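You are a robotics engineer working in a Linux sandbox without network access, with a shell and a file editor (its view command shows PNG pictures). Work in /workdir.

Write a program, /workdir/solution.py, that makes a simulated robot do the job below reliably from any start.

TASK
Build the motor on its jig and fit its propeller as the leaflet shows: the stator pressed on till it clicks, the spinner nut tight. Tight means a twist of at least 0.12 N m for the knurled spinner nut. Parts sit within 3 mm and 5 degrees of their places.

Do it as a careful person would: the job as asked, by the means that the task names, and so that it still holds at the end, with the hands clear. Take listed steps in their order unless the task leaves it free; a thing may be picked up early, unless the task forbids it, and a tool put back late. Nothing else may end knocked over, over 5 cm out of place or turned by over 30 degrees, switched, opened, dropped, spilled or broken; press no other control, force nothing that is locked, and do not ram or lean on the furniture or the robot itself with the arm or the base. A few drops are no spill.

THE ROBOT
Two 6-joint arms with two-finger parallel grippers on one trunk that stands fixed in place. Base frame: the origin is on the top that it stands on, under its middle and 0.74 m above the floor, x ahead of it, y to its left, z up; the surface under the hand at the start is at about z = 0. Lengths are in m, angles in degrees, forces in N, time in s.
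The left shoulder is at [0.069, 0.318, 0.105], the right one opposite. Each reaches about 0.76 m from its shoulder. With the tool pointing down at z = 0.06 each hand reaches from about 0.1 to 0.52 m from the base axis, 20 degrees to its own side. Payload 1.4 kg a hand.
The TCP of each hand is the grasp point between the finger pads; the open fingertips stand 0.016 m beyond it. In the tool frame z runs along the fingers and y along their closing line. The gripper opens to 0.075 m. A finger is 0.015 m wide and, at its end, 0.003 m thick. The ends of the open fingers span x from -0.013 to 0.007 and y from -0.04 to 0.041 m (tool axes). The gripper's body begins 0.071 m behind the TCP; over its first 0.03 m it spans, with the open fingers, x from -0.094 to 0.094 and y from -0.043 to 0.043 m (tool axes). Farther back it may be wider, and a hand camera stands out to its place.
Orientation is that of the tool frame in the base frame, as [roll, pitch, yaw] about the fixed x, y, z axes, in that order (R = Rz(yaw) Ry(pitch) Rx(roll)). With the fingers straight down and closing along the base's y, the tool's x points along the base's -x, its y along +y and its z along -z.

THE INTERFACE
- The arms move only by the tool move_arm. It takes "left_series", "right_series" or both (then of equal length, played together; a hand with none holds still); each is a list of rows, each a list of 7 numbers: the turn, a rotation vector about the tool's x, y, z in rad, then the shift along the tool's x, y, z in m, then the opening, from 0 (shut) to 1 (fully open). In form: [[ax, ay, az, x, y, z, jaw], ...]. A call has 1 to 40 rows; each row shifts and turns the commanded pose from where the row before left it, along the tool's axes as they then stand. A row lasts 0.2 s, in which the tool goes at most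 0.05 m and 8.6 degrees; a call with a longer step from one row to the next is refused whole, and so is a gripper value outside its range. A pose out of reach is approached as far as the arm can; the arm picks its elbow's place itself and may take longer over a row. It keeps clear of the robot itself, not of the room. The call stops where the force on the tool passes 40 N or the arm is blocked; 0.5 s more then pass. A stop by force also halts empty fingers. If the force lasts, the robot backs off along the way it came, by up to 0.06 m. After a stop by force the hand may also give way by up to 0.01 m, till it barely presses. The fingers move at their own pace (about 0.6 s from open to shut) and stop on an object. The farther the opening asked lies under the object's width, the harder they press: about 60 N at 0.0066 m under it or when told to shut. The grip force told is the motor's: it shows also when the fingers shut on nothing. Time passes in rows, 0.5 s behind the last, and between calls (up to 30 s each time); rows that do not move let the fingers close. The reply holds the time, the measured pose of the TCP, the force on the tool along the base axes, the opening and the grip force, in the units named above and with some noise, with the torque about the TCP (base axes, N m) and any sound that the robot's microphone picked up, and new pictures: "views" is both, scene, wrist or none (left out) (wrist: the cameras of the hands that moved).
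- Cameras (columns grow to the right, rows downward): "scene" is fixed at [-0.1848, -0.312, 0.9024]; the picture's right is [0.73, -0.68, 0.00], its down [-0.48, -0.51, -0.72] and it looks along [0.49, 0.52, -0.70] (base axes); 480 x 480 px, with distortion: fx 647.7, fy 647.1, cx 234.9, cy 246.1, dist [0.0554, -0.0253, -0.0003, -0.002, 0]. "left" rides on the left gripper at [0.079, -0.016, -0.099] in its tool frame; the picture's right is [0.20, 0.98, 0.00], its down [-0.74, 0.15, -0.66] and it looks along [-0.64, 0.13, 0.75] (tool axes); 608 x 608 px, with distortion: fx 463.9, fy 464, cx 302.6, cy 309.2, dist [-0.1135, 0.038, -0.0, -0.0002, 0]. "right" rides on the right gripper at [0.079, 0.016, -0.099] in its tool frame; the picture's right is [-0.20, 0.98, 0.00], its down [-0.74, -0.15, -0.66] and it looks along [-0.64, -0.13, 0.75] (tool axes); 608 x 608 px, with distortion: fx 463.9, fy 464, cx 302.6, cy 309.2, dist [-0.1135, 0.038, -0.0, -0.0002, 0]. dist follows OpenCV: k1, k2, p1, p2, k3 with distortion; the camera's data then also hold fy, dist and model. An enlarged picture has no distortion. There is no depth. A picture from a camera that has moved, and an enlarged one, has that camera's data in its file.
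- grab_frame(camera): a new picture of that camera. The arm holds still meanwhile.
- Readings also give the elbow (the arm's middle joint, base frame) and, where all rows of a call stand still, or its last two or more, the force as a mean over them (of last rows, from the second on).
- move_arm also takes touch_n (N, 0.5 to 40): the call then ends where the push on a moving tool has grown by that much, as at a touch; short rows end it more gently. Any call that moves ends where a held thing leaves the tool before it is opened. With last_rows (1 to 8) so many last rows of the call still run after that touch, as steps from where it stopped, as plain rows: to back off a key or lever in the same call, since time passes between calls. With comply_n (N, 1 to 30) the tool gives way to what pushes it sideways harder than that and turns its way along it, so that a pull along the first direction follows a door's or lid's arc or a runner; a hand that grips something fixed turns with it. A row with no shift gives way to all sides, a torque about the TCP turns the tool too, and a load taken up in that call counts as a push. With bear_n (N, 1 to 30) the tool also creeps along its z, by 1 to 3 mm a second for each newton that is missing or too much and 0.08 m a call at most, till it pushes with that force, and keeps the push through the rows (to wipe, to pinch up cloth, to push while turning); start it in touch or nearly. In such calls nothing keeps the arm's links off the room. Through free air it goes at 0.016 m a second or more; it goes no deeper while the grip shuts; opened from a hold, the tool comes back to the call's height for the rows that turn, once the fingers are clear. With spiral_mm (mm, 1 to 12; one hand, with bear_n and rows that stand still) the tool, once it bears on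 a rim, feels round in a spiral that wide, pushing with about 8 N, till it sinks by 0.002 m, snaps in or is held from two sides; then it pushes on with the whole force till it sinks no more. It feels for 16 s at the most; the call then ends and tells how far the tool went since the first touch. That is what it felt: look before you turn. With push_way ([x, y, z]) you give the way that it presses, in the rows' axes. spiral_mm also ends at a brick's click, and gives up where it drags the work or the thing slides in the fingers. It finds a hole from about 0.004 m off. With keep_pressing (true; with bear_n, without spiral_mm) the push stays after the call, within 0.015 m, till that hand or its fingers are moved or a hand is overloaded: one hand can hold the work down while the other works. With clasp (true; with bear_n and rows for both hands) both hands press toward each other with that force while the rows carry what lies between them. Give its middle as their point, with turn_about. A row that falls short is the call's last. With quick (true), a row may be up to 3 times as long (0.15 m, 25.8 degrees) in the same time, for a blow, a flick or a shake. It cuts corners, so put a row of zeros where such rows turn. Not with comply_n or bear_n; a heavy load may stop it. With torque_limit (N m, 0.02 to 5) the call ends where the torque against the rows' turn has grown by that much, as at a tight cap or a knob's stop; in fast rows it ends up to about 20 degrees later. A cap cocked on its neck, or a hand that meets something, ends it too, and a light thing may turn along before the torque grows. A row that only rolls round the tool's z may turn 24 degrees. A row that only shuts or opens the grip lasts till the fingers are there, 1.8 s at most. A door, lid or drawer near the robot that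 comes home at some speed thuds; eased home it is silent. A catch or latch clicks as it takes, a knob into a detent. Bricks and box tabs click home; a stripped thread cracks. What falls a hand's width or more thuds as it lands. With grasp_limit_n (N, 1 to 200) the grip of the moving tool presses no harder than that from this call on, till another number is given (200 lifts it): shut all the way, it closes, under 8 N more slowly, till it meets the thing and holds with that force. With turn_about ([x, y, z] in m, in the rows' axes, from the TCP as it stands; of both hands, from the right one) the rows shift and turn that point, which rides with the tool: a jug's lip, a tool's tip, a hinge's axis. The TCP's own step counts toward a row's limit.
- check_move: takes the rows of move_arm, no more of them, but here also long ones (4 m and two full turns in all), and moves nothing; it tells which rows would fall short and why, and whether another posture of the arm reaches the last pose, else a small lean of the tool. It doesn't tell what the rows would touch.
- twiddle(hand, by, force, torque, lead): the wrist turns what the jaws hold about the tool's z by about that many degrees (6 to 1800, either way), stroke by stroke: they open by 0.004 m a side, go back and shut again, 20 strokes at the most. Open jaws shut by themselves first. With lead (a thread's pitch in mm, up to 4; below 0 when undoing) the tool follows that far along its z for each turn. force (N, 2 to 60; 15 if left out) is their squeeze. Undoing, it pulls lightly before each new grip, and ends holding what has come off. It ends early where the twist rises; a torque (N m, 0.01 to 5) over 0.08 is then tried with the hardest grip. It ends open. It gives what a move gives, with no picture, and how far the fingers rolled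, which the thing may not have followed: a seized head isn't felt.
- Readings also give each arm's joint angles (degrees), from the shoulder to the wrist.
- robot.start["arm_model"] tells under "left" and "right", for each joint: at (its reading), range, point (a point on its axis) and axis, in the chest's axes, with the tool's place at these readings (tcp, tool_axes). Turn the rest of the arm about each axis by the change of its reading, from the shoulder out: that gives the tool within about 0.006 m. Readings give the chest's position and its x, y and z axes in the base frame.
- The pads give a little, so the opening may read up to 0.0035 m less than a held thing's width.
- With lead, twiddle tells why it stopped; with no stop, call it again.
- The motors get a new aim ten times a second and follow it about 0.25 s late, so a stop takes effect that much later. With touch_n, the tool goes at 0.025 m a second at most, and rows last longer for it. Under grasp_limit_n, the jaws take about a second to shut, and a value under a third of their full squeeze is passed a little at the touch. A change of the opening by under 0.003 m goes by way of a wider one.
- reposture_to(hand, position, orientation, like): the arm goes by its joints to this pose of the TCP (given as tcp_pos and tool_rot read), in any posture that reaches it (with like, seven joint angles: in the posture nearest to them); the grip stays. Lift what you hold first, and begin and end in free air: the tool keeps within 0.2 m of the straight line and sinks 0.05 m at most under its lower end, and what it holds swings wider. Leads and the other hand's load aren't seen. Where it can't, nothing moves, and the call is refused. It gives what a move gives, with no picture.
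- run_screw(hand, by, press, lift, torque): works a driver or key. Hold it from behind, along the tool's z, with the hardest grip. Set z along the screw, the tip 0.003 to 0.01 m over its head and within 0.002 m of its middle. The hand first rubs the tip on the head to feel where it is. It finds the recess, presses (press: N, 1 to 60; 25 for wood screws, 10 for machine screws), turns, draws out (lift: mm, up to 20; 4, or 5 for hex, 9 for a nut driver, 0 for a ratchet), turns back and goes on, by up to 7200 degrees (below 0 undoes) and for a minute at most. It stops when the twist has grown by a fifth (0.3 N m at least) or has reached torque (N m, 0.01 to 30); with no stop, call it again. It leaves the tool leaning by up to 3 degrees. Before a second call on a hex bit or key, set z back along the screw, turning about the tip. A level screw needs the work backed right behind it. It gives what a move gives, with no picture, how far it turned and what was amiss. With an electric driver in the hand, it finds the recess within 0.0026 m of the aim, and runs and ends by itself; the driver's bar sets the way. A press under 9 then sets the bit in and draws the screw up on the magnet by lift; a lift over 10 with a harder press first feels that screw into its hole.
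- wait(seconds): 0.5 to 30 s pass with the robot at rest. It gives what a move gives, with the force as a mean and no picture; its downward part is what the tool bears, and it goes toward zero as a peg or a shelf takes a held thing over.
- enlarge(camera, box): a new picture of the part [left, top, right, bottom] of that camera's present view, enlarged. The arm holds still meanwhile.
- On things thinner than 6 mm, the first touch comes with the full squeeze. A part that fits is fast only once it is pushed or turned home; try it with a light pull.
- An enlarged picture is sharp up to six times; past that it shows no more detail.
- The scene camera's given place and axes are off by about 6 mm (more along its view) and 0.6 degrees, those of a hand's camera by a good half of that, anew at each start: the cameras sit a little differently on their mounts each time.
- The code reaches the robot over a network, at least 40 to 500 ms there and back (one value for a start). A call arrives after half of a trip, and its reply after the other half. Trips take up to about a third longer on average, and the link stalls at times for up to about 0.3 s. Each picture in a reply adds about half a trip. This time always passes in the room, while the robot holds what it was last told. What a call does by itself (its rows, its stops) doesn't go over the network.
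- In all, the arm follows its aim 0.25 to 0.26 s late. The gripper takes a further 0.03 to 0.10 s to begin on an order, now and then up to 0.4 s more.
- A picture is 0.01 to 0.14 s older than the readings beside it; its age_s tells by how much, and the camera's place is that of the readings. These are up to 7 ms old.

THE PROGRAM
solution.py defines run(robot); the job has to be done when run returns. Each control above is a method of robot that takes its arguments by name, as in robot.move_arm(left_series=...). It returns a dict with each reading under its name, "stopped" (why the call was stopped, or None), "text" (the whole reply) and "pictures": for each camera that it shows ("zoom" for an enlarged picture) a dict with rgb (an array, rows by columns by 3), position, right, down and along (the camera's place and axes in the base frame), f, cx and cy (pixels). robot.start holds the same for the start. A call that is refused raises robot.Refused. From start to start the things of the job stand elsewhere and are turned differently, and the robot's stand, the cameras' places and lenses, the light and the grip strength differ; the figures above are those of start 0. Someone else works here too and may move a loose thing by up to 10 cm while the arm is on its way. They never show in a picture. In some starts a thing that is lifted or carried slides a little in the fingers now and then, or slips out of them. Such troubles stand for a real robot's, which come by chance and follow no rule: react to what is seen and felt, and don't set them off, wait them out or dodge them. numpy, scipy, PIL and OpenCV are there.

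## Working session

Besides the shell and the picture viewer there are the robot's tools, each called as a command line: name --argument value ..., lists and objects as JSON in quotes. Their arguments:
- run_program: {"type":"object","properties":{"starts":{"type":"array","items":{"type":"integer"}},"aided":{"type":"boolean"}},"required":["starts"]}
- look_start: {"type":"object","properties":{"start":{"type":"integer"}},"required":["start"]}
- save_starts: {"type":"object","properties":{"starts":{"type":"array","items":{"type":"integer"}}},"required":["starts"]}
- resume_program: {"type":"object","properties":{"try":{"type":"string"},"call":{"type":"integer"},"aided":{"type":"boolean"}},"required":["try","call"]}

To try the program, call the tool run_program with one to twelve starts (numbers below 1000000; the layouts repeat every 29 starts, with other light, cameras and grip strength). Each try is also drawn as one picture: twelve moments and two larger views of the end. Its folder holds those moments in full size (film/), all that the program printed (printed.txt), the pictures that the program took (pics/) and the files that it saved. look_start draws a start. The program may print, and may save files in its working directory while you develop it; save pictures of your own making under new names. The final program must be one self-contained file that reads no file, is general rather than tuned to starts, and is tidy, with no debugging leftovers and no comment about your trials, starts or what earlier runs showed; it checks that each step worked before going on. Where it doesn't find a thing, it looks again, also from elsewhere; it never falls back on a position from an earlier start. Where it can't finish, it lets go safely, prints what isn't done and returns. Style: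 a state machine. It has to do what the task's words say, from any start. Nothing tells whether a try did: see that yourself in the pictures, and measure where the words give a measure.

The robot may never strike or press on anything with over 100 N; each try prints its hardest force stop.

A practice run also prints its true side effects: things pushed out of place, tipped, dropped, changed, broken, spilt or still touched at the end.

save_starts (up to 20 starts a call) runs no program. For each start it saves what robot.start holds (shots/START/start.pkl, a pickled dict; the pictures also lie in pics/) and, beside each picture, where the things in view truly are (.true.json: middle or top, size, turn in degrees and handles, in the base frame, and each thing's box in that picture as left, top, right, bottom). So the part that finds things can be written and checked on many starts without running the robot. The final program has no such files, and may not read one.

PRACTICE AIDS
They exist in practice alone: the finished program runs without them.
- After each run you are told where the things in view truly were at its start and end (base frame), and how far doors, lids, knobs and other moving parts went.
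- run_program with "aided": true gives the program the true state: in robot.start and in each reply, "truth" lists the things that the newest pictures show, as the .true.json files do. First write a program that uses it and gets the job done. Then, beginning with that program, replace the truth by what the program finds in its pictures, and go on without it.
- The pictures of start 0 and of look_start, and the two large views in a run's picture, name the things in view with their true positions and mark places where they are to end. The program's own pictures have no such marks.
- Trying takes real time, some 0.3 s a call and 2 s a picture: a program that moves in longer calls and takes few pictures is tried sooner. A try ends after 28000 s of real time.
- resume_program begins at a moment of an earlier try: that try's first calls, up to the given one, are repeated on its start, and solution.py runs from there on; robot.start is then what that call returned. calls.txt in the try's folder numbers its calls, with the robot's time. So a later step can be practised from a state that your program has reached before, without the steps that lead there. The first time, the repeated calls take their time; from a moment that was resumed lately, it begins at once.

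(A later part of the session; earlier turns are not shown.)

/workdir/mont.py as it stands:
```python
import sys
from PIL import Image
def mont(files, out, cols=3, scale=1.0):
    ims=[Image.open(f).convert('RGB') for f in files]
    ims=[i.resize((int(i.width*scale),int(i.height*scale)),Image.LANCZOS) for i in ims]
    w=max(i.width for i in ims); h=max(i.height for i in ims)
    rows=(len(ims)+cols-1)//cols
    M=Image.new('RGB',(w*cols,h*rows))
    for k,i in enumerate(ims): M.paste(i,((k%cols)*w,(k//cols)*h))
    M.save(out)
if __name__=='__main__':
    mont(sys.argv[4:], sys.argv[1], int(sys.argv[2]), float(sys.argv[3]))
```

View /workdir/v/a.png

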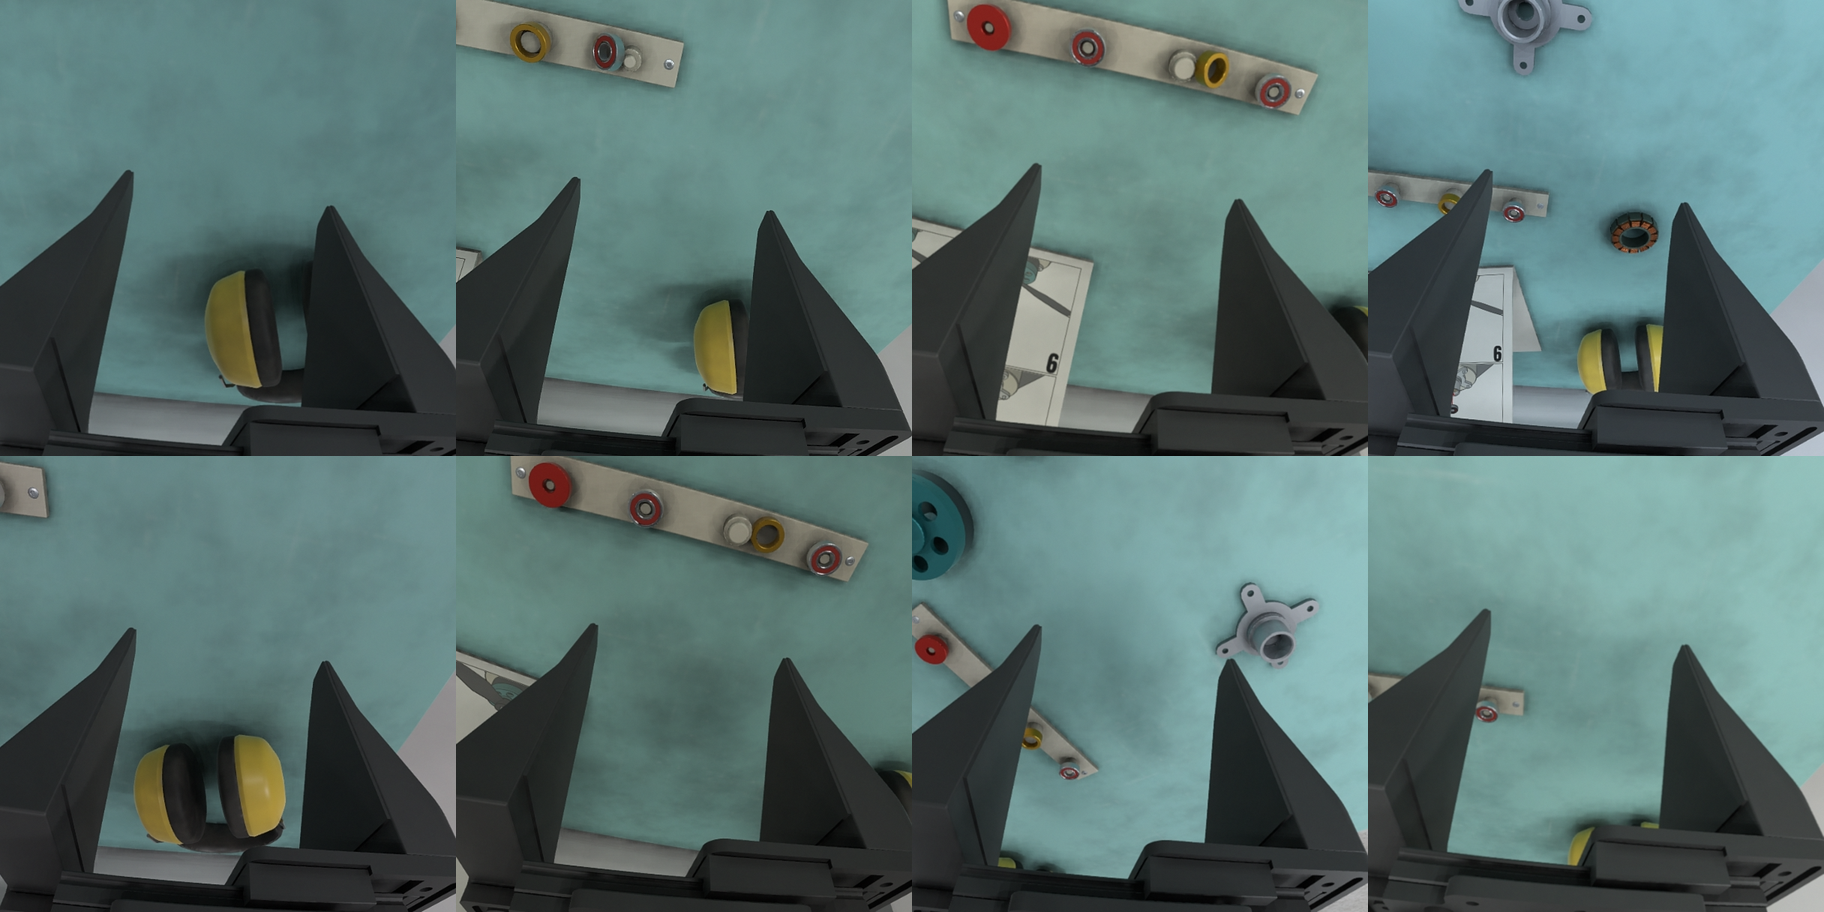

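```bash
cd /workdir && cat > xlib.py <<'EOF'
import numpy as np, pickle
from scipy.spatial.transform import Rotation as Rot
np.set_printoptions(precision=4, suppress=True, linewidth=200)
def rpy(a): return Rot.from_euler('xyz', a, degrees=True).as_matrix()
def rv(v): return Rot.from_rotvec(v).as_matrix()
def logR(R): return Rot.from_matrix(R).as_rotvec()
def down(yaw=0, lean=0):
    return rv([0,0,np.radians(yaw)]) @ rv([0,-np.radians(lean),0]) @ np.diag([-1.,1,-1])
class X:
    def __init__(s, robot):
        s.robot=robot; s.r=robot.start; s.log=[]
        s.cmd={h:s.pose(h) for h in('left','right')}
        s.jaw={'left':1.0,'right':1.0}
    def pose(s,h): return np.array(s.r[h+'_tcp_pos']), rpy(s.r[h+'_tool_rot'])
    def rows(s,h,p,R,step=0.04,ang=7,jaw=None,n=None):
        p0,R0=s.cmd[h]; w=logR(R0.T@R)
        n=n or max(1,int(np.ceil(max(np.linalg.norm(p-p0)/step,np.degrees(np.linalg.norm(w))/ang))))
        if jaw is not None: s.jaw[h]=jaw
        out=[]; Rk=R0
        for k in range(n):
            out.append([*map(float,w/n),*map(float,Rk.T@(p-p0)/n),s.jaw[h]]); Rk=Rk@rv(w/n)
        s.cmd[h]=(np.array(p,float),R)
        return out
    def move(s,h,p,R=None,step=0.04,jaw=None,still=0,n=None,tag='',quiet=False,**kw):
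        if R is None: R=s.cmd[h][1]
        rows=s.rows(h,np.array(p,float),R,step,jaw=jaw,n=n)+[[0,0,0,0,0,0,s.jaw[h]]]*still
        for i in range(0,len(rows),40):
            s.r=s.robot.move_arm(**{h+'_series':rows[i:i+40]},**kw)
        if not quiet: s.show(h,tag)
        return s.r
    def show(s,h,tag=''):
        p,R=s.pose(h); pc,Rc=s.cmd[h]
        print(tag,'t',s.r['t'],'p',p,'err mm',np.round((p-pc)*1e3,1),'deg',np.round(np.degrees(logR(R@Rc.T)),1),'F',s.r[h+'_contact_force'],'w',s.r[h+'_grip_width'],s.r['stopped'] or '')
    def keep(s,tag,r):
        s.log.append(dict(tag=tag,state={k:v for k,v in s.r.items() if k not in('pictures','text')},pics=r['pictures'],truth=r.get('truth')))
    def grab(s,cam,tag=''):
        r=s.robot.grab_frame(camera=cam); s.keep(tag,r); return r['pictures'][cam]
    def zoom(s,cam,box,tag=''):
        r=s.robot.enlarge(camera=cam,box=[int(b) for b in box]); s.keep(tag,r); return r['pictures']['zoom']
    def save(s): pickle.dump(s.log,open('log.pkl','wb'))
EOF
cat > solution.py <<'EOF'
import os, time
print(os.getcwd(), os.listdir('.'))
from xlib import *
def run(robot):
    x=X(robot); h='left'
    x.move(h,x.cmd[h][0],still=2,tag='zero')
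    print(x.r['text'])
    x.move(h,x.cmd[h][0]+[0,0,0.06],tag='up')
    x.move(h,[0.33,0.28,0.17],down(),tag='over')
    x.move(h,[0.33,0.28,0.17],down(),tag='zero')
    x.move(h,[0.33,0.28,0.17],down(),tag='zero',still=3)
    r=robot.grab_frame(camera='left'); print(r.keys(), r['text'])
    x.move(h,[0.33,0.28,0.10],down(),tag='down')
    x.grab(h)
    for ax in range(3):
        for sg in (1,-1,-1,1):
            for k in range(5):
                d=np.zeros(3); d[ax]=sg*0.001
                x.move(h,x.cmd[h][0]+d,tag=f'ax{ax} {sg}')
    print(robot.check_move(left_series=[[0,0,0,-0.3,0,0,1]]))
    print(robot.check_move(left_series=[[0,0,0,-0.03,0,0,1]]))
    x.save()
EOF
```

```text
(no output)
```

run_program --starts '[0]' --aided true

```text
start 0: the program crashed; ended at 0 s after 0 calls; force stops 0; side effects: none; picture: runs/004_start0/film.png
truly, at the start (base frame, m): motor foot middle [0.279, 0.699, 0.014], turned 156.0 degrees; ball bearing middle [0.368, 0.613, 0.017], turned -90.0 degrees; ball bearing middle [0.368, 0.509, 0.017], turned -90.0 degrees; brass spacer middle [0.368, 0.561, 0.018], turned -90.0 degrees; rotor bell middle [0.292, 0.454, 0.027], turned -116.0 degrees; black propeller middle [0.388, 0.03, 0.019], turned -90.0 degrees; red washer middle [0.368, 0.457, 0.017], turned -90.0 degrees; copper wound stator middle [0.218, 0.225, 0.007], turned -7.0 degrees; knurled spinner nut middle [0.467, 0.105, 0.013], turned 108.0 degrees; sticky notes middle [0.658, -0.17, 0.005], turned -78.0 degrees; ear defenders middle [0.618, 0.78, 0.041], turned -70.0 degrees
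truly, at the end (base frame, m): motor foot middle [0.279, 0.699, 0.014], turned 156.0 degrees; ball bearing middle [0.368, 0.613, 0.017], turned -90.0 degrees; ball bearing middle [0.368, 0.509, 0.017], turned -90.0 degrees; brass spacer middle [0.368, 0.561, 0.018], turned -90.0 degrees; rotor bell middle [0.292, 0.454, 0.027], turned -116.0 degrees; black propeller middle [0.388, 0.03, 0.019], turned -90.0 degrees; red washer middle [0.368, 0.457, 0.017], turned -90.0 degrees; copper wound stator middle [0.218, 0.225, 0.007], turned -7.0 degrees; knurled spinner nut middle [0.467, 0.105, 0.013], turned 108.0 degrees; sticky notes middle [0.658, -0.17, 0.005], turned -78.0 degrees; ear defenders middle [0.618, 0.78, 0.041], turned -70.0 degrees
/workdir/runs/004_start0 ['.link', 'solution.py', 'printed.txt', 'pics']
Traceback (most recent call last):
  File "solution.py", line 3, in <module>
    from xlib import *
ModuleNotFoundError: No module named 'xlib'
```

```bash
cd /workdir && d=$(ls -d runs/* | tail -1); ls $d; cut -c1-220 $d/printed.txt
```

```text
film
film.png
pics
printed.txt
solution.py
/workdir/runs/004_start0 ['.link', 'solution.py', 'printed.txt', 'pics']
Traceback (most recent call last):
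  File "solution.py", line 3, in <module>
    from xlib import *
ModuleNotFoundError: No module named 'xlib'
```

```bash
cd /workdir && sed -n '4,$p' solution.py > e1.py && cat xlib.py e1.py > solution.py
```

```text
(no output)
```

run_program --starts '[0]' --aided true

```text
start 0: the program ran to its end; ended at 58 s after 70 calls; force stops 0; side effects: none; picture: runs/005_start0/film.png
truly, at the start (base frame, m): motor foot middle [0.279, 0.699, 0.014], turned 156.0 degrees; ball bearing middle [0.368, 0.613, 0.017], turned -90.0 degrees; ball bearing middle [0.368, 0.509, 0.017], turned -90.0 degrees; brass spacer middle [0.368, 0.561, 0.018], turned -90.0 degrees; rotor bell middle [0.292, 0.454, 0.027], turned -116.0 degrees; black propeller middle [0.388, 0.03, 0.019], turned -90.0 degrees; red washer middle [0.368, 0.457, 0.017], turned -90.0 degrees; copper wound stator middle [0.218, 0.225, 0.007], turned -7.0 degrees; knurled spinner nut middle [0.467, 0.105, 0.013], turned 108.0 degrees; sticky notes middle [0.658, -0.17, 0.005], turned -78.0 degrees; ear defenders middle [0.618, 0.78, 0.041], turned -70.0 degrees
truly, at the end (base frame, m): ball bearing middle [0.368, 0.613, 0.017], turned -90.0 degrees; ball bearing middle [0.368, 0.509, 0.017], turned -90.0 degrees; brass spacer middle [0.368, 0.561, 0.018], turned -90.0 degrees; rotor bell middle [0.292, 0.454, 0.027], turned -116.0 degrees; black propeller middle [0.388, 0.03, 0.019], turned -90.0 degrees; red washer middle [0.368, 0.457, 0.017], turned -90.0 degrees; copper wound stator middle [0.218, 0.225, 0.007], turned -7.0 degrees; knurled spinner nut middle [0.467, 0.105, 0.013], turned 108.0 degrees; leaflet middle [0.614, 0.332, 0.133], turned -96.0 degrees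; sticky notes middle [0.658, -0.17, 0.005], turned -78.0 degrees
54, 0.026, 0.01], 'yaw': -90.0, 'tilt': 0, 'foot_top_z': [0.014, 0.024]}, {'name': 'red washer', 'centre': [0.368, 0.457, 0.017], 'size': [0.022, 0.022, 0.005], 'yaw': -90.0, 'tilt': 0, 'foot_top_z': [0.014, 0.019]}, {'name': 'copper wound stator', 'centre': [0.218, 0.225, 0.007], 'size': [0.045, 0.045, 0.014], 'yaw': -7.0, 'tilt': 0, 'foot_top_z': [0.0, 0.014]}, {'name': 'knurled spinner nut', 'centre': [0.467, 0.105, 0.013], 'size': [0.022, 0.022, 0.026], 'yaw': 108.0, 'tilt': 0, 'foot_top_z': [0.0, 0.026]}, {'name': 'leaflet', 'centre': [0.614, 0.332, 0.133], 'size': [0.42, 0.193, 0.265], 'yaw': -96.0, 'tilt': 0, 'foot_top_z': [0.0, 0.265]}, {'name': 'sticky notes', 'centre': [0.658, -0.17, 0.005], 'size': [0.076, 0.076, 0.01], 'yaw': -78.0, 'tilt': 0, 'foot_top_z': [0.0, 0.01]}], 'pictures': {}}
{'stopped': None, 'text': 'every row is in reach', 'every row is in reach': '', 'truth': [{'name': 'motor foot', 'centre': [0.279, 0.699, 0.014], 'size': [0.079, 0.079, 0.028], 'yaw': 156.0, 'tilt': 0, 'foot_top_z': [0.0, 0.028]}, {'name': 'ball bearing', 'centre': [0.368, 0.613, 0.017], 'size': [0.019, 0.019, 0.006], 'yaw': -90.0, 'tilt': 0, 'foot_top_z': [0.014, 0.02]}, {'name': 'ball bearing', 'centre': [0.368, 0.509, 0.017], 'size': [0.019, 0.019, 0.006], 'yaw': -90.0, 'tilt': 0, 'foot_top_z': [0.014, 0.02]}, {'name': 'brass spacer', 'centre': [0.368, 0.561, 0.018], 'size': [0.019, 0.019, 0.008], 'yaw': -90.0, 'tilt': 0, 'foot_top_z': [0.014, 0.022]}, {'name': 'rotor bell', 'centre': [0.292, 0.454, 0.027], 'size': [0.054, 0.054, 0.054], 'yaw': -116.0, 'tilt': 0, 'foot_top_z': [0.0, 0.055]}, {'name': 'black propeller', 'centre': [0.388, 0.03, 0.019], 'size': [0.254, 0.026, 0.01], 'yaw': -90.0, 'tilt': 0, 'foot_top_z':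 [0.014, 0.024]}, {'name': 'red washer', 'centre': [0.368, 0.457, 0.017], 'size': [0.022, 0.022, 0.005], 'yaw': -90.0, 'tilt': 0, 'foot_top_z': [0.014, 0.019]}, {'name': 'copper wound stator', 'centre': [0.218, 0.225, 0.007], 'size': [0.045, 0.045, 0.014], 'yaw': -7.0, 'tilt': 0, 'foot_top_z': [0.0, 0.014]}, {'name': 'knurled spinner nut', 'centre': [0.467, 0.105, 0.013], 'size': [0.022, 0.022, 0.026], 'yaw': 108.0, 'tilt': 0, 'foot_top_z': [0.0, 0.026]}, {'name': 'leaflet', 'centre': [0.614, 0.332, 0.133], 'size': [0.42, 0.193, 0.265], 'yaw': -96.0, 'tilt': 0, 'foot_top_z': [0.0, 0.265]}, {'name': 'sticky notes', 'centre': [0.658, -0.17, 0.005], 'size': [0.076, 0.076, 0.01], 'yaw': -78.0, 'tilt': 0, 'foot_top_z': [0.0, 0.01]}], 'pictures': {}}
```

```bash
cd /workdir && d=$(ls -d runs/* | tail -1); ls $d; cut -c1-160 $d/printed.txt
```

```text
calls.txt
film
film.png
log.pkl
pics
printed.txt
solution.py
zero t 1.2 p [0.188  0.6282 0.1132] err mm [-0.1  0.1  0. ] deg [0. 0. 0.] F [0.4, 0.7, 0.2] w 0.075 
t: 1.2
left_tcp_pos: [0.188, 0.6282, 0.1132]
left_tool_rot: [179.6, -0.3, -179.8]
left_contact_force: [0.4, 0.7, 0.2]
left_mean force: [-0.1, 0.04, 0.0]
left_wrist_torque: [0.0, 0.04, -0.02]
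left_grip_width: 0.075
left_finger_force: 0.1
left_joint angles: [-62.2, 21.7, 0.0, 81.5, 76.7, 90.4, -61.9]
left_elbow: [0.1169, 0.4027, 0.3493]
right_tcp_pos: [0.3971, -0.296, 0.1208]
right_tool_rot: [179.8, -1.7, 179.8]
right_contact_force: [-0.6, 0.9, 0.1]
right_mean force: [-0.31, -0.27, 0.11]
right_wrist_torque: [0.02, 0.0, 0.0]
right_grip_width: 0.0752
right_finger_force: 0.0
right_joint angles: [0.4, 26.2, 0.0, 73.5, 82.0, 89.7, 0.7]
right_elbow: [0.1964, -0.299, 0.3405]
left joints allow a turn about the tool's z of: [50.0, -190.0]
chest position: [0.0001, 0.0, 0.1052]
chest axes: [[1.0, 0.0, 0.0], [0.0, 1.0, 0.0], [0.0, 0.0, 1.0]]
up t 2.2 p [0.1874 0.6271 0.1639] err mm [-0.7 -1.  -9.3] deg [ 0.8 -0.4  0.1] F [-2.3, -2.2, -2.2] w 0.075 
over t 4.8 p [0.3267 0.2793 0.1553] err mm [ -3.3  -0.7 -14.7] deg [-0.1 -0.1 -0. ] F [-2.3, 0.8, -1.5] w 0.075 
zero t 5.7 p [0.3269 0.2791 0.1553] err mm [ -3.1  -0.9 -14.7] deg [-0.2 -0.1 -0. ] F [-1.7, 1.0, -0.8] w 0.075 
zero t 7.1 p [0.3269 0.2791 0.1553] err mm [ -3.1  -0.9 -14.7] deg [-0.2 -0.1 -0. ] F [-2.2, 0.7, -1.1] w 0.075 
dict_keys(['stopped', 'text', 'taken', 'truth', 'pictures']) taken
down t 8.3 p [0.3315 0.2783 0.0904] err mm [ 1.5 -1.7 -9.6] deg [-0.2 -0.8  0.1] F [0.1, 1.4, 1.6] w 0.075 
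ax0 1 t 9.3 p [0.3302 0.2784 0.0892] err mm [ -0.8  -1.6 -10.8] deg [-0.2 -0.5  0.2] F [-0.4, 0.1, 0.3] w 0.075 
ax0 1 t 10.1 p [0.3303 0.2781 0.0881] err mm [ -1.7  -1.9 -11.9] deg [-0.1 -0.2  0.2] F [-1.0, -0.7, -0.2] w 0.075 
ax0 1 t 10.9 p [0.3305 0.2777 0.0875] err mm [ -2.5  -2.3 -12.5] deg [-0.1 -0.1  0.1] F [-2.7, 0.2, 0.0] w 0.075 
ax0 1 t 11.7 p [0.3305 0.2784 0.0867] err mm [ -3.5  -1.6 -13.3] deg [-0.1 -0.   0.2] F [-2.5, -0.9, 0.6] w 0.075 
ax0 1 t 12.6 p [0.3315 0.2784 0.0862] err mm [ -3.5  -1.6 -13.8] deg [-0.1  0.1  0.2] F [-2.3, 0.9, -0.9] w 0.075 
ax0 -1 t 13.4 p [0.3315 0.2788 0.0863] err mm [ -2.5  -1.2 -13.7] deg [-0.1  0.1  0.3] F [-0.5, 0.4, -0.1] w 0.075 
ax0 -1 t 14.2 p [0.3315 0.2785 0.0863] err mm [ -1.5  -1.5 -13.7] deg [-0.1  0.1  0.2] F [0.3, -0.2, -0.9] w 0.075 
ax0 -1 t 15.0 p [0.3314 0.2783 0.0863] err mm [ -0.6  -1.7 -13.7] deg [-0.1  0.1  0.2] F [0.6, 0.8, 0.3] w 0.075 
ax0 -1 t 15.8 p [0.3311 0.2785 0.0861] err mm [  0.1  -1.5 -13.9] deg [-0.1  0.2  0.2] F [1.6, -0.2, 0.0] w 0.075 
ax0 -1 t 16.7 p [0.3307 0.278  0.0861] err mm [  0.7  -2.  -13.9] deg [-0.1  0.2  0.2] F [2.1, -0.2, 0.4] w 0.075 
ax0 -1 t 17.5 p [0.3286 0.2784 0.0847] err mm [ -0.4  -1.6 -15.3] deg [-0.1  0.5  0.2] F [0.5, 0.0, 0.1] w 0.075 
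ax0 -1 t 18.3 p [0.3281 0.278  0.0851] err mm [  0.1  -2.  -14.9] deg [-0.1  0.3  0.1] F [5.7, 0.6, 0.8] w 0.075 
ax0 -1 t 19.1 p [0.3278 0.2785 0.0849] err mm [  0.8  -1.5 -15.1] deg [-0.1  0.4  0.2] F [3.3, -0.1, 0.1] w 0.075 
ax0 -1 t 20.0 p [0.3261 0.2781 0.0848] err mm [  0.1  -1.9 -15.2] deg [-0.1  0.4  0.1] F [1.8, -1.0, -0.2] w 0.075 
ax0 -1 t 20.8 p [0.3248 0.2786 0.0847] err mm [ -0.2  -1.4 -15.3] deg [-0.1  0.4  0.2] F [2.0, 0.7, 0.7] w 0.075 
ax0 1 t 21.6 p [0.3247 0.279  0.0847] err mm [ -1.3  -1.  -15.3] deg [-0.1  0.5  0.2] F [1.7, 0.2, -0.3] w 0.075 
ax0 1 t 22.4 p [0.325  0.279  0.0846] err mm [ -2.   -1.  -15.4] deg [-0.1  0.4  0.2] F [0.0, 0.6, -0.7] w 0.075 
ax0 1 t 23.2 p [0.3255 0.2788 0.0851] err mm [ -2.5  -1.2 -14.9] deg [-0.1  0.3  0.2] F [-0.9, 1.3, -0.8] w 0.075 
ax0 1 t 24.1 p [0.3256 0.2788 0.0851] err mm [ -3.4  -1.2 -14.9] deg [-0.1  0.3  0.2] F [-0.7, 0.2, -1.1] w 0.075 
ax0 1 t 25.0 p [0.3274 0.2788 0.0862] err mm [ -2.6  -1.2 -13.8] deg [-0.1 -0.   0.2] F [-2.3, 0.5, -2.0] w 0.075 
ax1 1 t 25.8 p [0.3274 0.2796 0.0863] err mm [ -2.6  -1.4 -13.7] deg [-0.1 -0.   0.3] F [-0.7, -0.2, -0.5] w 0.075 
ax1 1 t 26.6 p [0.3274 0.2801 0.0864] err mm [ -2.6  -1.9 -13.6] deg [-0.1 -0.   0.2] F [-1.9, 0.1, -0.1] w 0.075 
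ax1 1 t 27.4 p [0.3275 0.2801 0.0864] err mm [ -2.5  -2.9 -13.6] deg [-0.1 -0.   0.3] F [-2.1, 0.1, -0.3] w 0.075 
ax1 1 t 28.2 p [0.3273 0.2808 0.0865] err mm [ -2.7  -3.2 -13.5] deg [-0.1 -0.   0.3] F [-1.8, 0.7, 0.4] w 0.075 
ax1 1 t 29.1 p [0.3277 0.2818 0.0863] err mm [ -2.3  -3.2 -13.7] deg [-0.1 -0.   0.2] F [-1.4, -0.4, -0.1] w 0.075 
ax1 -1 t 29.9 p [0.3277 0.2816 0.0863] err mm [ -2.3  -2.4 -13.7] deg [-0.1 -0.   0.2] F [-1.3, -0.6, -1.0] w 0.075 
ax1 -1 t 30.7 p [0.3278 0.2813 0.0863] err mm [ -2.2  -1.7 -13.7] deg [-0.1 -0.   0.2] F [-2.6, -0.3, -0.7] w 0.075 
ax1 -1 t 31.5 p [0.3278 0.2809 0.0865] err mm [ -2.2  -1.1 -13.5] deg [-0.1 -0.   0.1] F [-2.1, -0.2, 0.6] w 0.075 
ax1 -1 t 32.4 p [0.3278 0.2803 0.0863] err mm [ -2.2  -0.7 -13.7] deg [-0.1 -0.1  0.1] F [-1.4, 0.9, -1.0] w 0.075 
ax1 -1 t 33.2 p [0.3278 0.28   0.0863] err mm [ -2.2   0.  -13.7] deg [-0.1 -0.1  0.1] F [-2.6, 0.8, 0.2] w 0.075 
ax1 -1 t 34.0 p [0.3282 0.2791 0.0866] err mm [ -1.8   0.1 -13.4] deg [-0.1 -0.1  0.1] F [-2.2, 0.7, -1.5] w 0.075 
ax1 -1 t 34.8 p [0.328  0.2772 0.0866] err mm [ -2.   -0.8 -13.4] deg [-0.1 -0.1  0.1] F [-2.0, 0.9, -0.8] w 0.075 
ax1 -1 t 35.7 p [0.3281 0.277  0.0866] err mm [ -1.9   0.  -13.4] deg [-0.1 -0.1  0.1] F [-0.9, 0.4, 0.0] w 0.075 
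ax1 -1 t 36.5 p [0.328  0.2756 0.0867] err mm [ -2.   -0.4 -13.3] deg [-0.1 -0.1  0.2] F [-1.9, 0.7, -0.7] w 0.075 
ax1 -1 t 37.3 p [0.3279 0.2756 0.0868] err mm [ -2.1   0.6 -13.2] deg [-0.1 -0.1  0.2] F [-2.6, -0.1, -0.7] w 0.075 
ax1 1 t 38.1 p [0.328  0.2755 0.0868] err mm [ -2.   -0.5 -13.2] deg [-0.1 -0.1  0.2] F [-1.4, 0.0, -1.0] w 0.075 
ax1 1 t 38.9 p [0.328  0.2759 0.0868] err mm [ -2.   -1.1 -13.2] deg [-0.1 -0.1  0.2] F [-1.3, 0.5, -1.0] w 0.075 
ax1 1 t 39.8 p [0.328  0.2761 0.0868] err mm [ -2.   -1.9 -13.2] deg [-0.1 -0.1  0.2] F [-1.4, 0.6, -0.3] w 0.075 
ax1 1 t 40.6 p [0.3282 0.2767 0.0868] err mm [ -1.8  -2.3 -13.2] deg [-0.1 -0.1  0.4] F [-1.4, 0.7, -0.5] w 0.075 
ax1 1 t 41.4 p [0.3282 0.2776 0.0868] err mm [ -1.8  -2.4 -13.2] deg [-0.1 -0.1  0.3] F [-0.7, 0.6, 0.5] w 0.075 
ax2 1 t 42.2 p [0.3277 0.2776 0.087 ] err mm [ -2.3  -2.4 -14. ] deg [-0.1 -0.   0.3] F [-2.1, 0.1, -0.9] w 0.075 
ax2 1 t 43.0 p [0.3278 0.2779 0.0869] err mm [ -2.2  -2.1 -15.1] deg [-0.1 -0.   0.3] F [-1.6, -0.6, -1.0] w 0.075 
ax2 1 t 43.9 p [0.3279 0.2777 0.0887] err mm [ -2.1  -2.3 -14.3] deg [-0.1 -0.   0.3] F [-2.6, -0.2, -0.7] w 0.075 
ax2 1 t 44.7 p [0.3287 0.2777 0.0898] err mm [ -1.3  -2.3 -14.2] deg [-0.1 -0.1  0.3] F [-1.9, -0.8, -2.1] w 0.075 
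ax2 1 t 45.5 p [0.3285 0.2779 0.0899] err mm [ -1.5  -2.1 -15.1] deg [-0.1 -0.1  0.3] F [-3.2, -0.1, -0.5] w 0.075 
ax2 -1 t 46.3 p [0.3287 0.278  0.0898] err mm [ -1.3  -2.  -14.2] deg [-0.1 -0.1  0.3] F [-1.4, -1.3, -0.5] w 0.075 
ax2 -1 t 47.2 p [0.3288 0.2778 0.0898] err mm [ -1.2  -2.2 -13.2] deg [-0.1 -0.2  0.3] F [-0.6, -0.9, 0.9] w 0.075 
ax2 -1 t 48.0 p [0.3295 0.2781 0.0898] err mm [ -0.5  -1.9 -12.2] deg [-0.1 -0.3  0.3] F [0.9, -0.9, 1.2] w 0.075 
ax2 -1 t 48.8 p [0.3295 0.2781 0.0897] err mm [ -0.5  -1.9 -11.3] deg [-0.1 -0.3  0.3] F [-0.3, -0.4, 0.2] w 0.075 
ax2 -1 t 49.6 p [0.3297 0.2778 0.0893] err mm [ -0.3  -2.2 -10.7] deg [-0.1 -0.4  0.3] F [0.1, 0.2, 1.1] w 0.075 
ax2 -1 t 50.5 p [0.3295 0.2779 0.0888] err mm [ -0.5  -2.1 -10.2] deg [-0.1 -0.4  0.3] F [0.8, -0.3, 1.9] w 0.075 
ax2 -1 t 51.3 p [0.33   0.278  0.0886] err mm [ 0.  -2.  -9.4] deg [-0.1 -0.5  0.3] F [0.7, 0.2, 0.7] w 0.075 
ax2 -1 t 52.1 p [0.3301 0.278  0.0871] err mm [ 0.1 -2.  -9.9] deg [-0.1 -0.5  0.3] F [-0.7, -0.2, 0.5] w 0.075 
ax2 -1 t 52.9 p [0.33   0.2778 0.0862] err mm [ 0.  -2.2 -9.8] deg [-0.1 -0.5  0.2] F [0.0, 0.3, 0.8] w 0.075 
ax2 -1 t 53.7 p [0.3304 0.2782 0.0851] err mm [ 0.4 -1.8 -9.9] deg [-0.1 -0.6  0.3] F [-1.6, 0.1, 1.0] w 0.075 
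ax2 1 t 54.6 p [0.3303 0.278  0.0852] err mm [  0.3  -2.  -10.8] deg [-0.1 -0.5  0.2] F [-0.6, 0.2, 0.3] w 0.075 
ax2 1 t 55.4 p [0.3303 0.278  0.0851] err mm [  0.3  -2.  -11.9] deg [-0.1 -0.5  0.2] F [-0.5, 0.1, 1.4] w 0.075 
ax2 1 t 56.2 p [0.3292 0.2781 0.0855] err mm [ -0.8  -1.9 -12.5] deg [-0.1 -0.3  0.2] F [-0.8, -0.2, -0.2] w 0.075 
ax2 1 t 57.0 p [0.3283 0.2782 0.0857] err mm [ -1.7  -1.8 -13.3] deg [ 0.  -0.1  0.2] F [-0.9, -1.3, -0.9] w 0.075 
ax2 1 t 57.9 p [0.3279 0.2779 0.0859] err mm [ -2.1  -2.1 -14.1] deg [0.  0.  0.2] F [1.9, 0.1, 0.2] w 0.075 
{'stopped': None, 'text': 'left hand would fall short: row 1 (row 1: joint 4 at its end (1 is at the shoulder); short by 0.141 m and 0.0 degrees; no clear postu
{'stopped': None, 'text': 'every row is in reach', 'every row is in reach': '', 'truth': [{'name': 'motor foot', 'centre': [0.279, 0.699, 0.014], 'size': [0.079
```

```bash
cd /workdir && cat >> xlib.py <<'EOF'
def proj(pic,P):
    d=np.asarray(P)-pic['position']; z=d@pic['along']; u=(d@pic['right'])/z; v=(d@pic['down'])/z
    k=pic.get('dist'); s=1
    if k is not None: r2=u*u+v*v; s=1+k[0]*r2+k[1]*r2*r2
    return np.stack([pic['cx']+pic['f']*u*s,pic['cy']+pic.get('fy',pic['f'])*v*s],-1),z
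def box(uv,half,size=608):
    half=min(max(half,size/12+1),size/2)
    c=np.clip(uv,half,size-half); return [c[0]-half,c[1]-half,c[0]+half,c[1]+half]
def settle(x,h,p,R,**kw):
    p=np.array(p,float); q,Q=x.pose(h); off=x.cmd[h][0]-q
    x.move(h,p+np.clip(off,-0.015,0.015),R,quiet=True,**kw)
    q,Q=x.pose(h)
    x.move(h,x.cmd[h][0]+np.clip(p-q,-0.012,0.012),R,quiet=True)
EOF
cat > e2.py <<'EOF'
def run(robot):
    x=X(robot); h='left'
    T={t['name'].split()[-1]:np.array(t['centre']) for t in robot.start['truth']}
    T['jig']=np.array([0.335,0.28,0.03])
    x.move(h,x.cmd[h][0]+[0,0,0.04])
    plan=[('foot',0.045,0.065,[30,75,120]),('bearing',0.016,0.05,[20,80]),('spacer',0.016,0.05,[20,80]),('washer',0.016,0.05,[0,60]),('bell',0.04,0.09,[-10,40,90]),
          ('jig',0.08,0.10,[-45,0,45]),('stator',0.03,0.05,[-60,-15,30]),('nut',0.02,0.06,[-80,-45]),('propeller',0.04,0.06,[-60,-20])]
    for name,rad,z,yaws in plan:
        c=T[name]
        x.move(h,[*x.cmd[h][0][:2],0.13],quiet=True)
        x.move(h,[*c[:2],0.13],down(yaws[0]),quiet=True)
        for yaw in yaws:
            settle(x,h,[*c[:2],z],down(yaw)); x.show(h,name)
            pic=x.grab(h,name); uv,d=proj(pic,c)
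            x.zoom(h,box(uv,rad/d*464+25),name)
    x.move(h,[*x.cmd[h][0][:2],0.15],quiet=True)
    x.move(h,[0.3,0.0,0.15],down(-45),quiet=True)
    for jaw in (1,0.25,0):
        x.move(h,x.cmd[h][0],jaw=jaw,still=3)
        x.grab(h,'fingers')
        pic=robot.start['pictures']['scene']; uv,d=proj(pic,x.pose(h)[0]+[0,0,0.02])
        x.zoom('scene',box(uv,45,480),'fingers')
    x.save()
EOF
cat xlib.py e2.py > solution.py
```

```text
(no output)
```

run_program --starts '[0]' --aided true

```text
start 0: the program ran to its end; ended at 106 s after 118 calls; force stops 0; side effects: none; picture: runs/006_start0/film.png
truly, at the start (base frame, m): motor foot middle [0.279, 0.699, 0.014], turned 156.0 degrees; ball bearing middle [0.368, 0.613, 0.017], turned -90.0 degrees; ball bearing middle [0.368, 0.509, 0.017], turned -90.0 degrees; brass spacer middle [0.368, 0.561, 0.018], turned -90.0 degrees; rotor bell middle [0.292, 0.454, 0.027], turned -116.0 degrees; black propeller middle [0.388, 0.03, 0.019], turned -90.0 degrees; red washer middle [0.368, 0.457, 0.017], turned -90.0 degrees; copper wound stator middle [0.218, 0.225, 0.007], turned -7.0 degrees; knurled spinner nut middle [0.467, 0.105, 0.013], turned 108.0 degrees; sticky notes middle [0.658, -0.17, 0.005], turned -78.0 degrees; ear defenders middle [0.618, 0.78, 0.041], turned -70.0 degrees
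truly, at the end (base frame, m): motor foot middle [0.279, 0.699, 0.014], turned 156.0 degrees; ball bearing middle [0.368, 0.509, 0.017], turned -90.0 degrees; brass spacer middle [0.368, 0.561, 0.018], turned -90.0 degrees; black propeller middle [0.388, 0.03, 0.019], turned -90.0 degrees; red washer middle [0.368, 0.457, 0.017], turned -90.0 degrees; copper wound stator middle [0.218, 0.225, 0.007], turned -7.0 degrees; knurled spinner nut middle [0.467, 0.105, 0.013], turned 108.0 degrees; sticky notes middle [0.658, -0.17, 0.005], turned -78.0 degrees
76 0.0494] err mm [-103.2  -68.4  -27.6] deg [  0.8  -0.2 -17.2] F [-3.6, -2.1, -0.8] w 0.075 
spacer t 27.3 p [0.2927 0.5056 0.0654] err mm [-102.3  -82.4   12.4] deg [ -1.5   0.4 -16.7] F [-4.3, -0.6, 24.5] w 0.075 
spacer t 30.9 p [0.3045 0.5182 0.0217] err mm [-90.5 -69.8 -27.9] deg [  0.9   0.2 -16.9] F [-2.5, -2.4, -0.4] w 0.075 
washer t 37.4 p [0.2737 0.417  0.0445] err mm [-121.3  -67.   -27.5] deg [  0.9   0.6 -16.5] F [-2.5, -0.9, -0.2] w 0.075 
washer t 41.1 p [0.2766 0.418  0.0455] err mm [-118.4  -66.   -31.5] deg [  0.8   0.1 -17.2] F [-0.6, 0.0, -0.3] w 0.075 
bell t 46.9 p [0.2021 0.4367 0.0867] err mm [-116.9  -44.3  -30.3] deg [  0.8   0.2 -16.9] F [-2.7, -0.8, -1.2] w 0.075 
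bell t 50.3 p [0.2021 0.4359 0.0867] err mm [-116.9  -45.1  -30.3] deg [  0.7   0.2 -16.6] F [-2.7, -2.0, -2.3] w 0.075 
bell t 53.7 p [0.2029 0.4361 0.0868] err mm [-116.1  -44.9  -30.2] deg [  0.7   0.1 -16.6] F [-3.2, -0.7, -0.6] w 0.075 
jig t 61.1 p [0.1914 0.2564 0.0924] err mm [-170.6  -50.6  -34.6] deg [  0.6  -0.1 -16.7] F [-2.0, -0.4, -0.9] w 0.075 
jig t 64.3 p [0.1926 0.2586 0.0946] err mm [-169.4  -48.4  -32.4] deg [  0.7  -0.  -16.9] F [-1.9, -1.2, -1.0] w 0.075 
jig t 67.5 p [0.1927 0.2563 0.0931] err mm [-169.3  -50.7  -33.9] deg [  0.8   0.1 -16.8] F [-2.5, 0.5, -1.9] w 0.075 
stator t 72.8 p [0.1291 0.2355 0.0699] err mm [-115.9   32.2   16.9] deg [ 0.4 -0.3 33.9] F [-0.5, 0.8, 1.3] w 0.075 
stator t 75.4 p [0.1388 0.2273 0.05  ] err mm [-106.2   27.9   26.8] deg [ 0.8 -0.3  5.5] F [-0.5, -1.0, 1.1] w 0.075 
stator t 77.8 p [0.1417 0.2235 0.0476] err mm [-103.3   15.6   15.2] deg [  0.8   0.4 -27.9] F [-1.2, 1.0, -0.8] w 0.075 
nut t 85.4 p [0.3268 0.0383 0.0574] err mm [-167.2  -93.7   15.9] deg [  0.7   0.1 -27.5] F [-2.9, 1.8, -1.6] w 0.075 
nut t 88.2 p [0.3263 0.0369 0.0612] err mm [-167.7  -95.1   16.3] deg [  0.4  -0.2 -27.8] F [-4.3, 4.3, -1.6] w 0.075 
propeller t 93.1 p [0.2231 0.0066 0.0588] err mm [-191.9  -50.4    6.8] deg [  0.   -0.5 -27.6] F [-1.0, 0.2, 1.0] w 0.075 
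propeller t 96.1 p [0.2217 0.0094 0.0588] err mm [-193.3  -47.6    1.1] deg [  0.6  -0.  -27.8] F [-0.9, 0.5, -0.1] w 0.075 
 t 100.9 p [0.0962 0.0107 0.1523] err mm [-203.8   10.7    2.3] deg [  0.9   0.1 -27.5] F [0.6, -0.4, 0.0] w 0.075 
 t 103.2 p [0.0962 0.0119 0.1521] err mm [-203.8   11.9    2.1] deg [  1.    0.1 -27.6] F [0.1, -0.4, -1.0] w 0.0189 
 t 105.3 p [0.0962 0.0116 0.1521] err mm [-203.8   11.6    2.1] deg [  0.9   0.1 -27.6] F [1.2, -2.4, -0.7] w 0.0
```

```bash
cd /workdir && d=$(ls -d runs/* | tail -1); ls $d/pics/*.png | xargs -n1 basename | tr '\n' ' '; python3 mont.py v/a.png 5 0.65 $(ls $d/pics/*_zoom.png | head -22)
```

```text
000_left.png 000_right.png 000_scene.png 006_left.png 007_zoom.png 011_left.png 012_zoom.png 016_left.png 017_zoom.png 023_left.png 024_zoom.png 028_left.png 029_zoom.png 035_left.png 036_zoom.png 039_left.png 040_zoom.png 046_left.png 047_zoom.png 051_left.png 052_zoom.png 058_left.png 059_zoom.png 062_left.png 064_zoom.png 067_left.png 068_zoom.png 074_left.png 075_zoom.png 078_left.png 079_zoom.png 083_left.png 084_zoom.png 090_left.png 091_zoom.png 094_left.png 095_zoom.png 099_left.png 100_zoom.png 106_left.png 107_zoom.png 110_left.png 111_zoom.png 117_left.png 118_zoom.png 122_left.png 123_zoom.png 128_left.png 129_zoom.png 131_left.png 132_zoom.png 134_left.png 135_zoom.png 
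```

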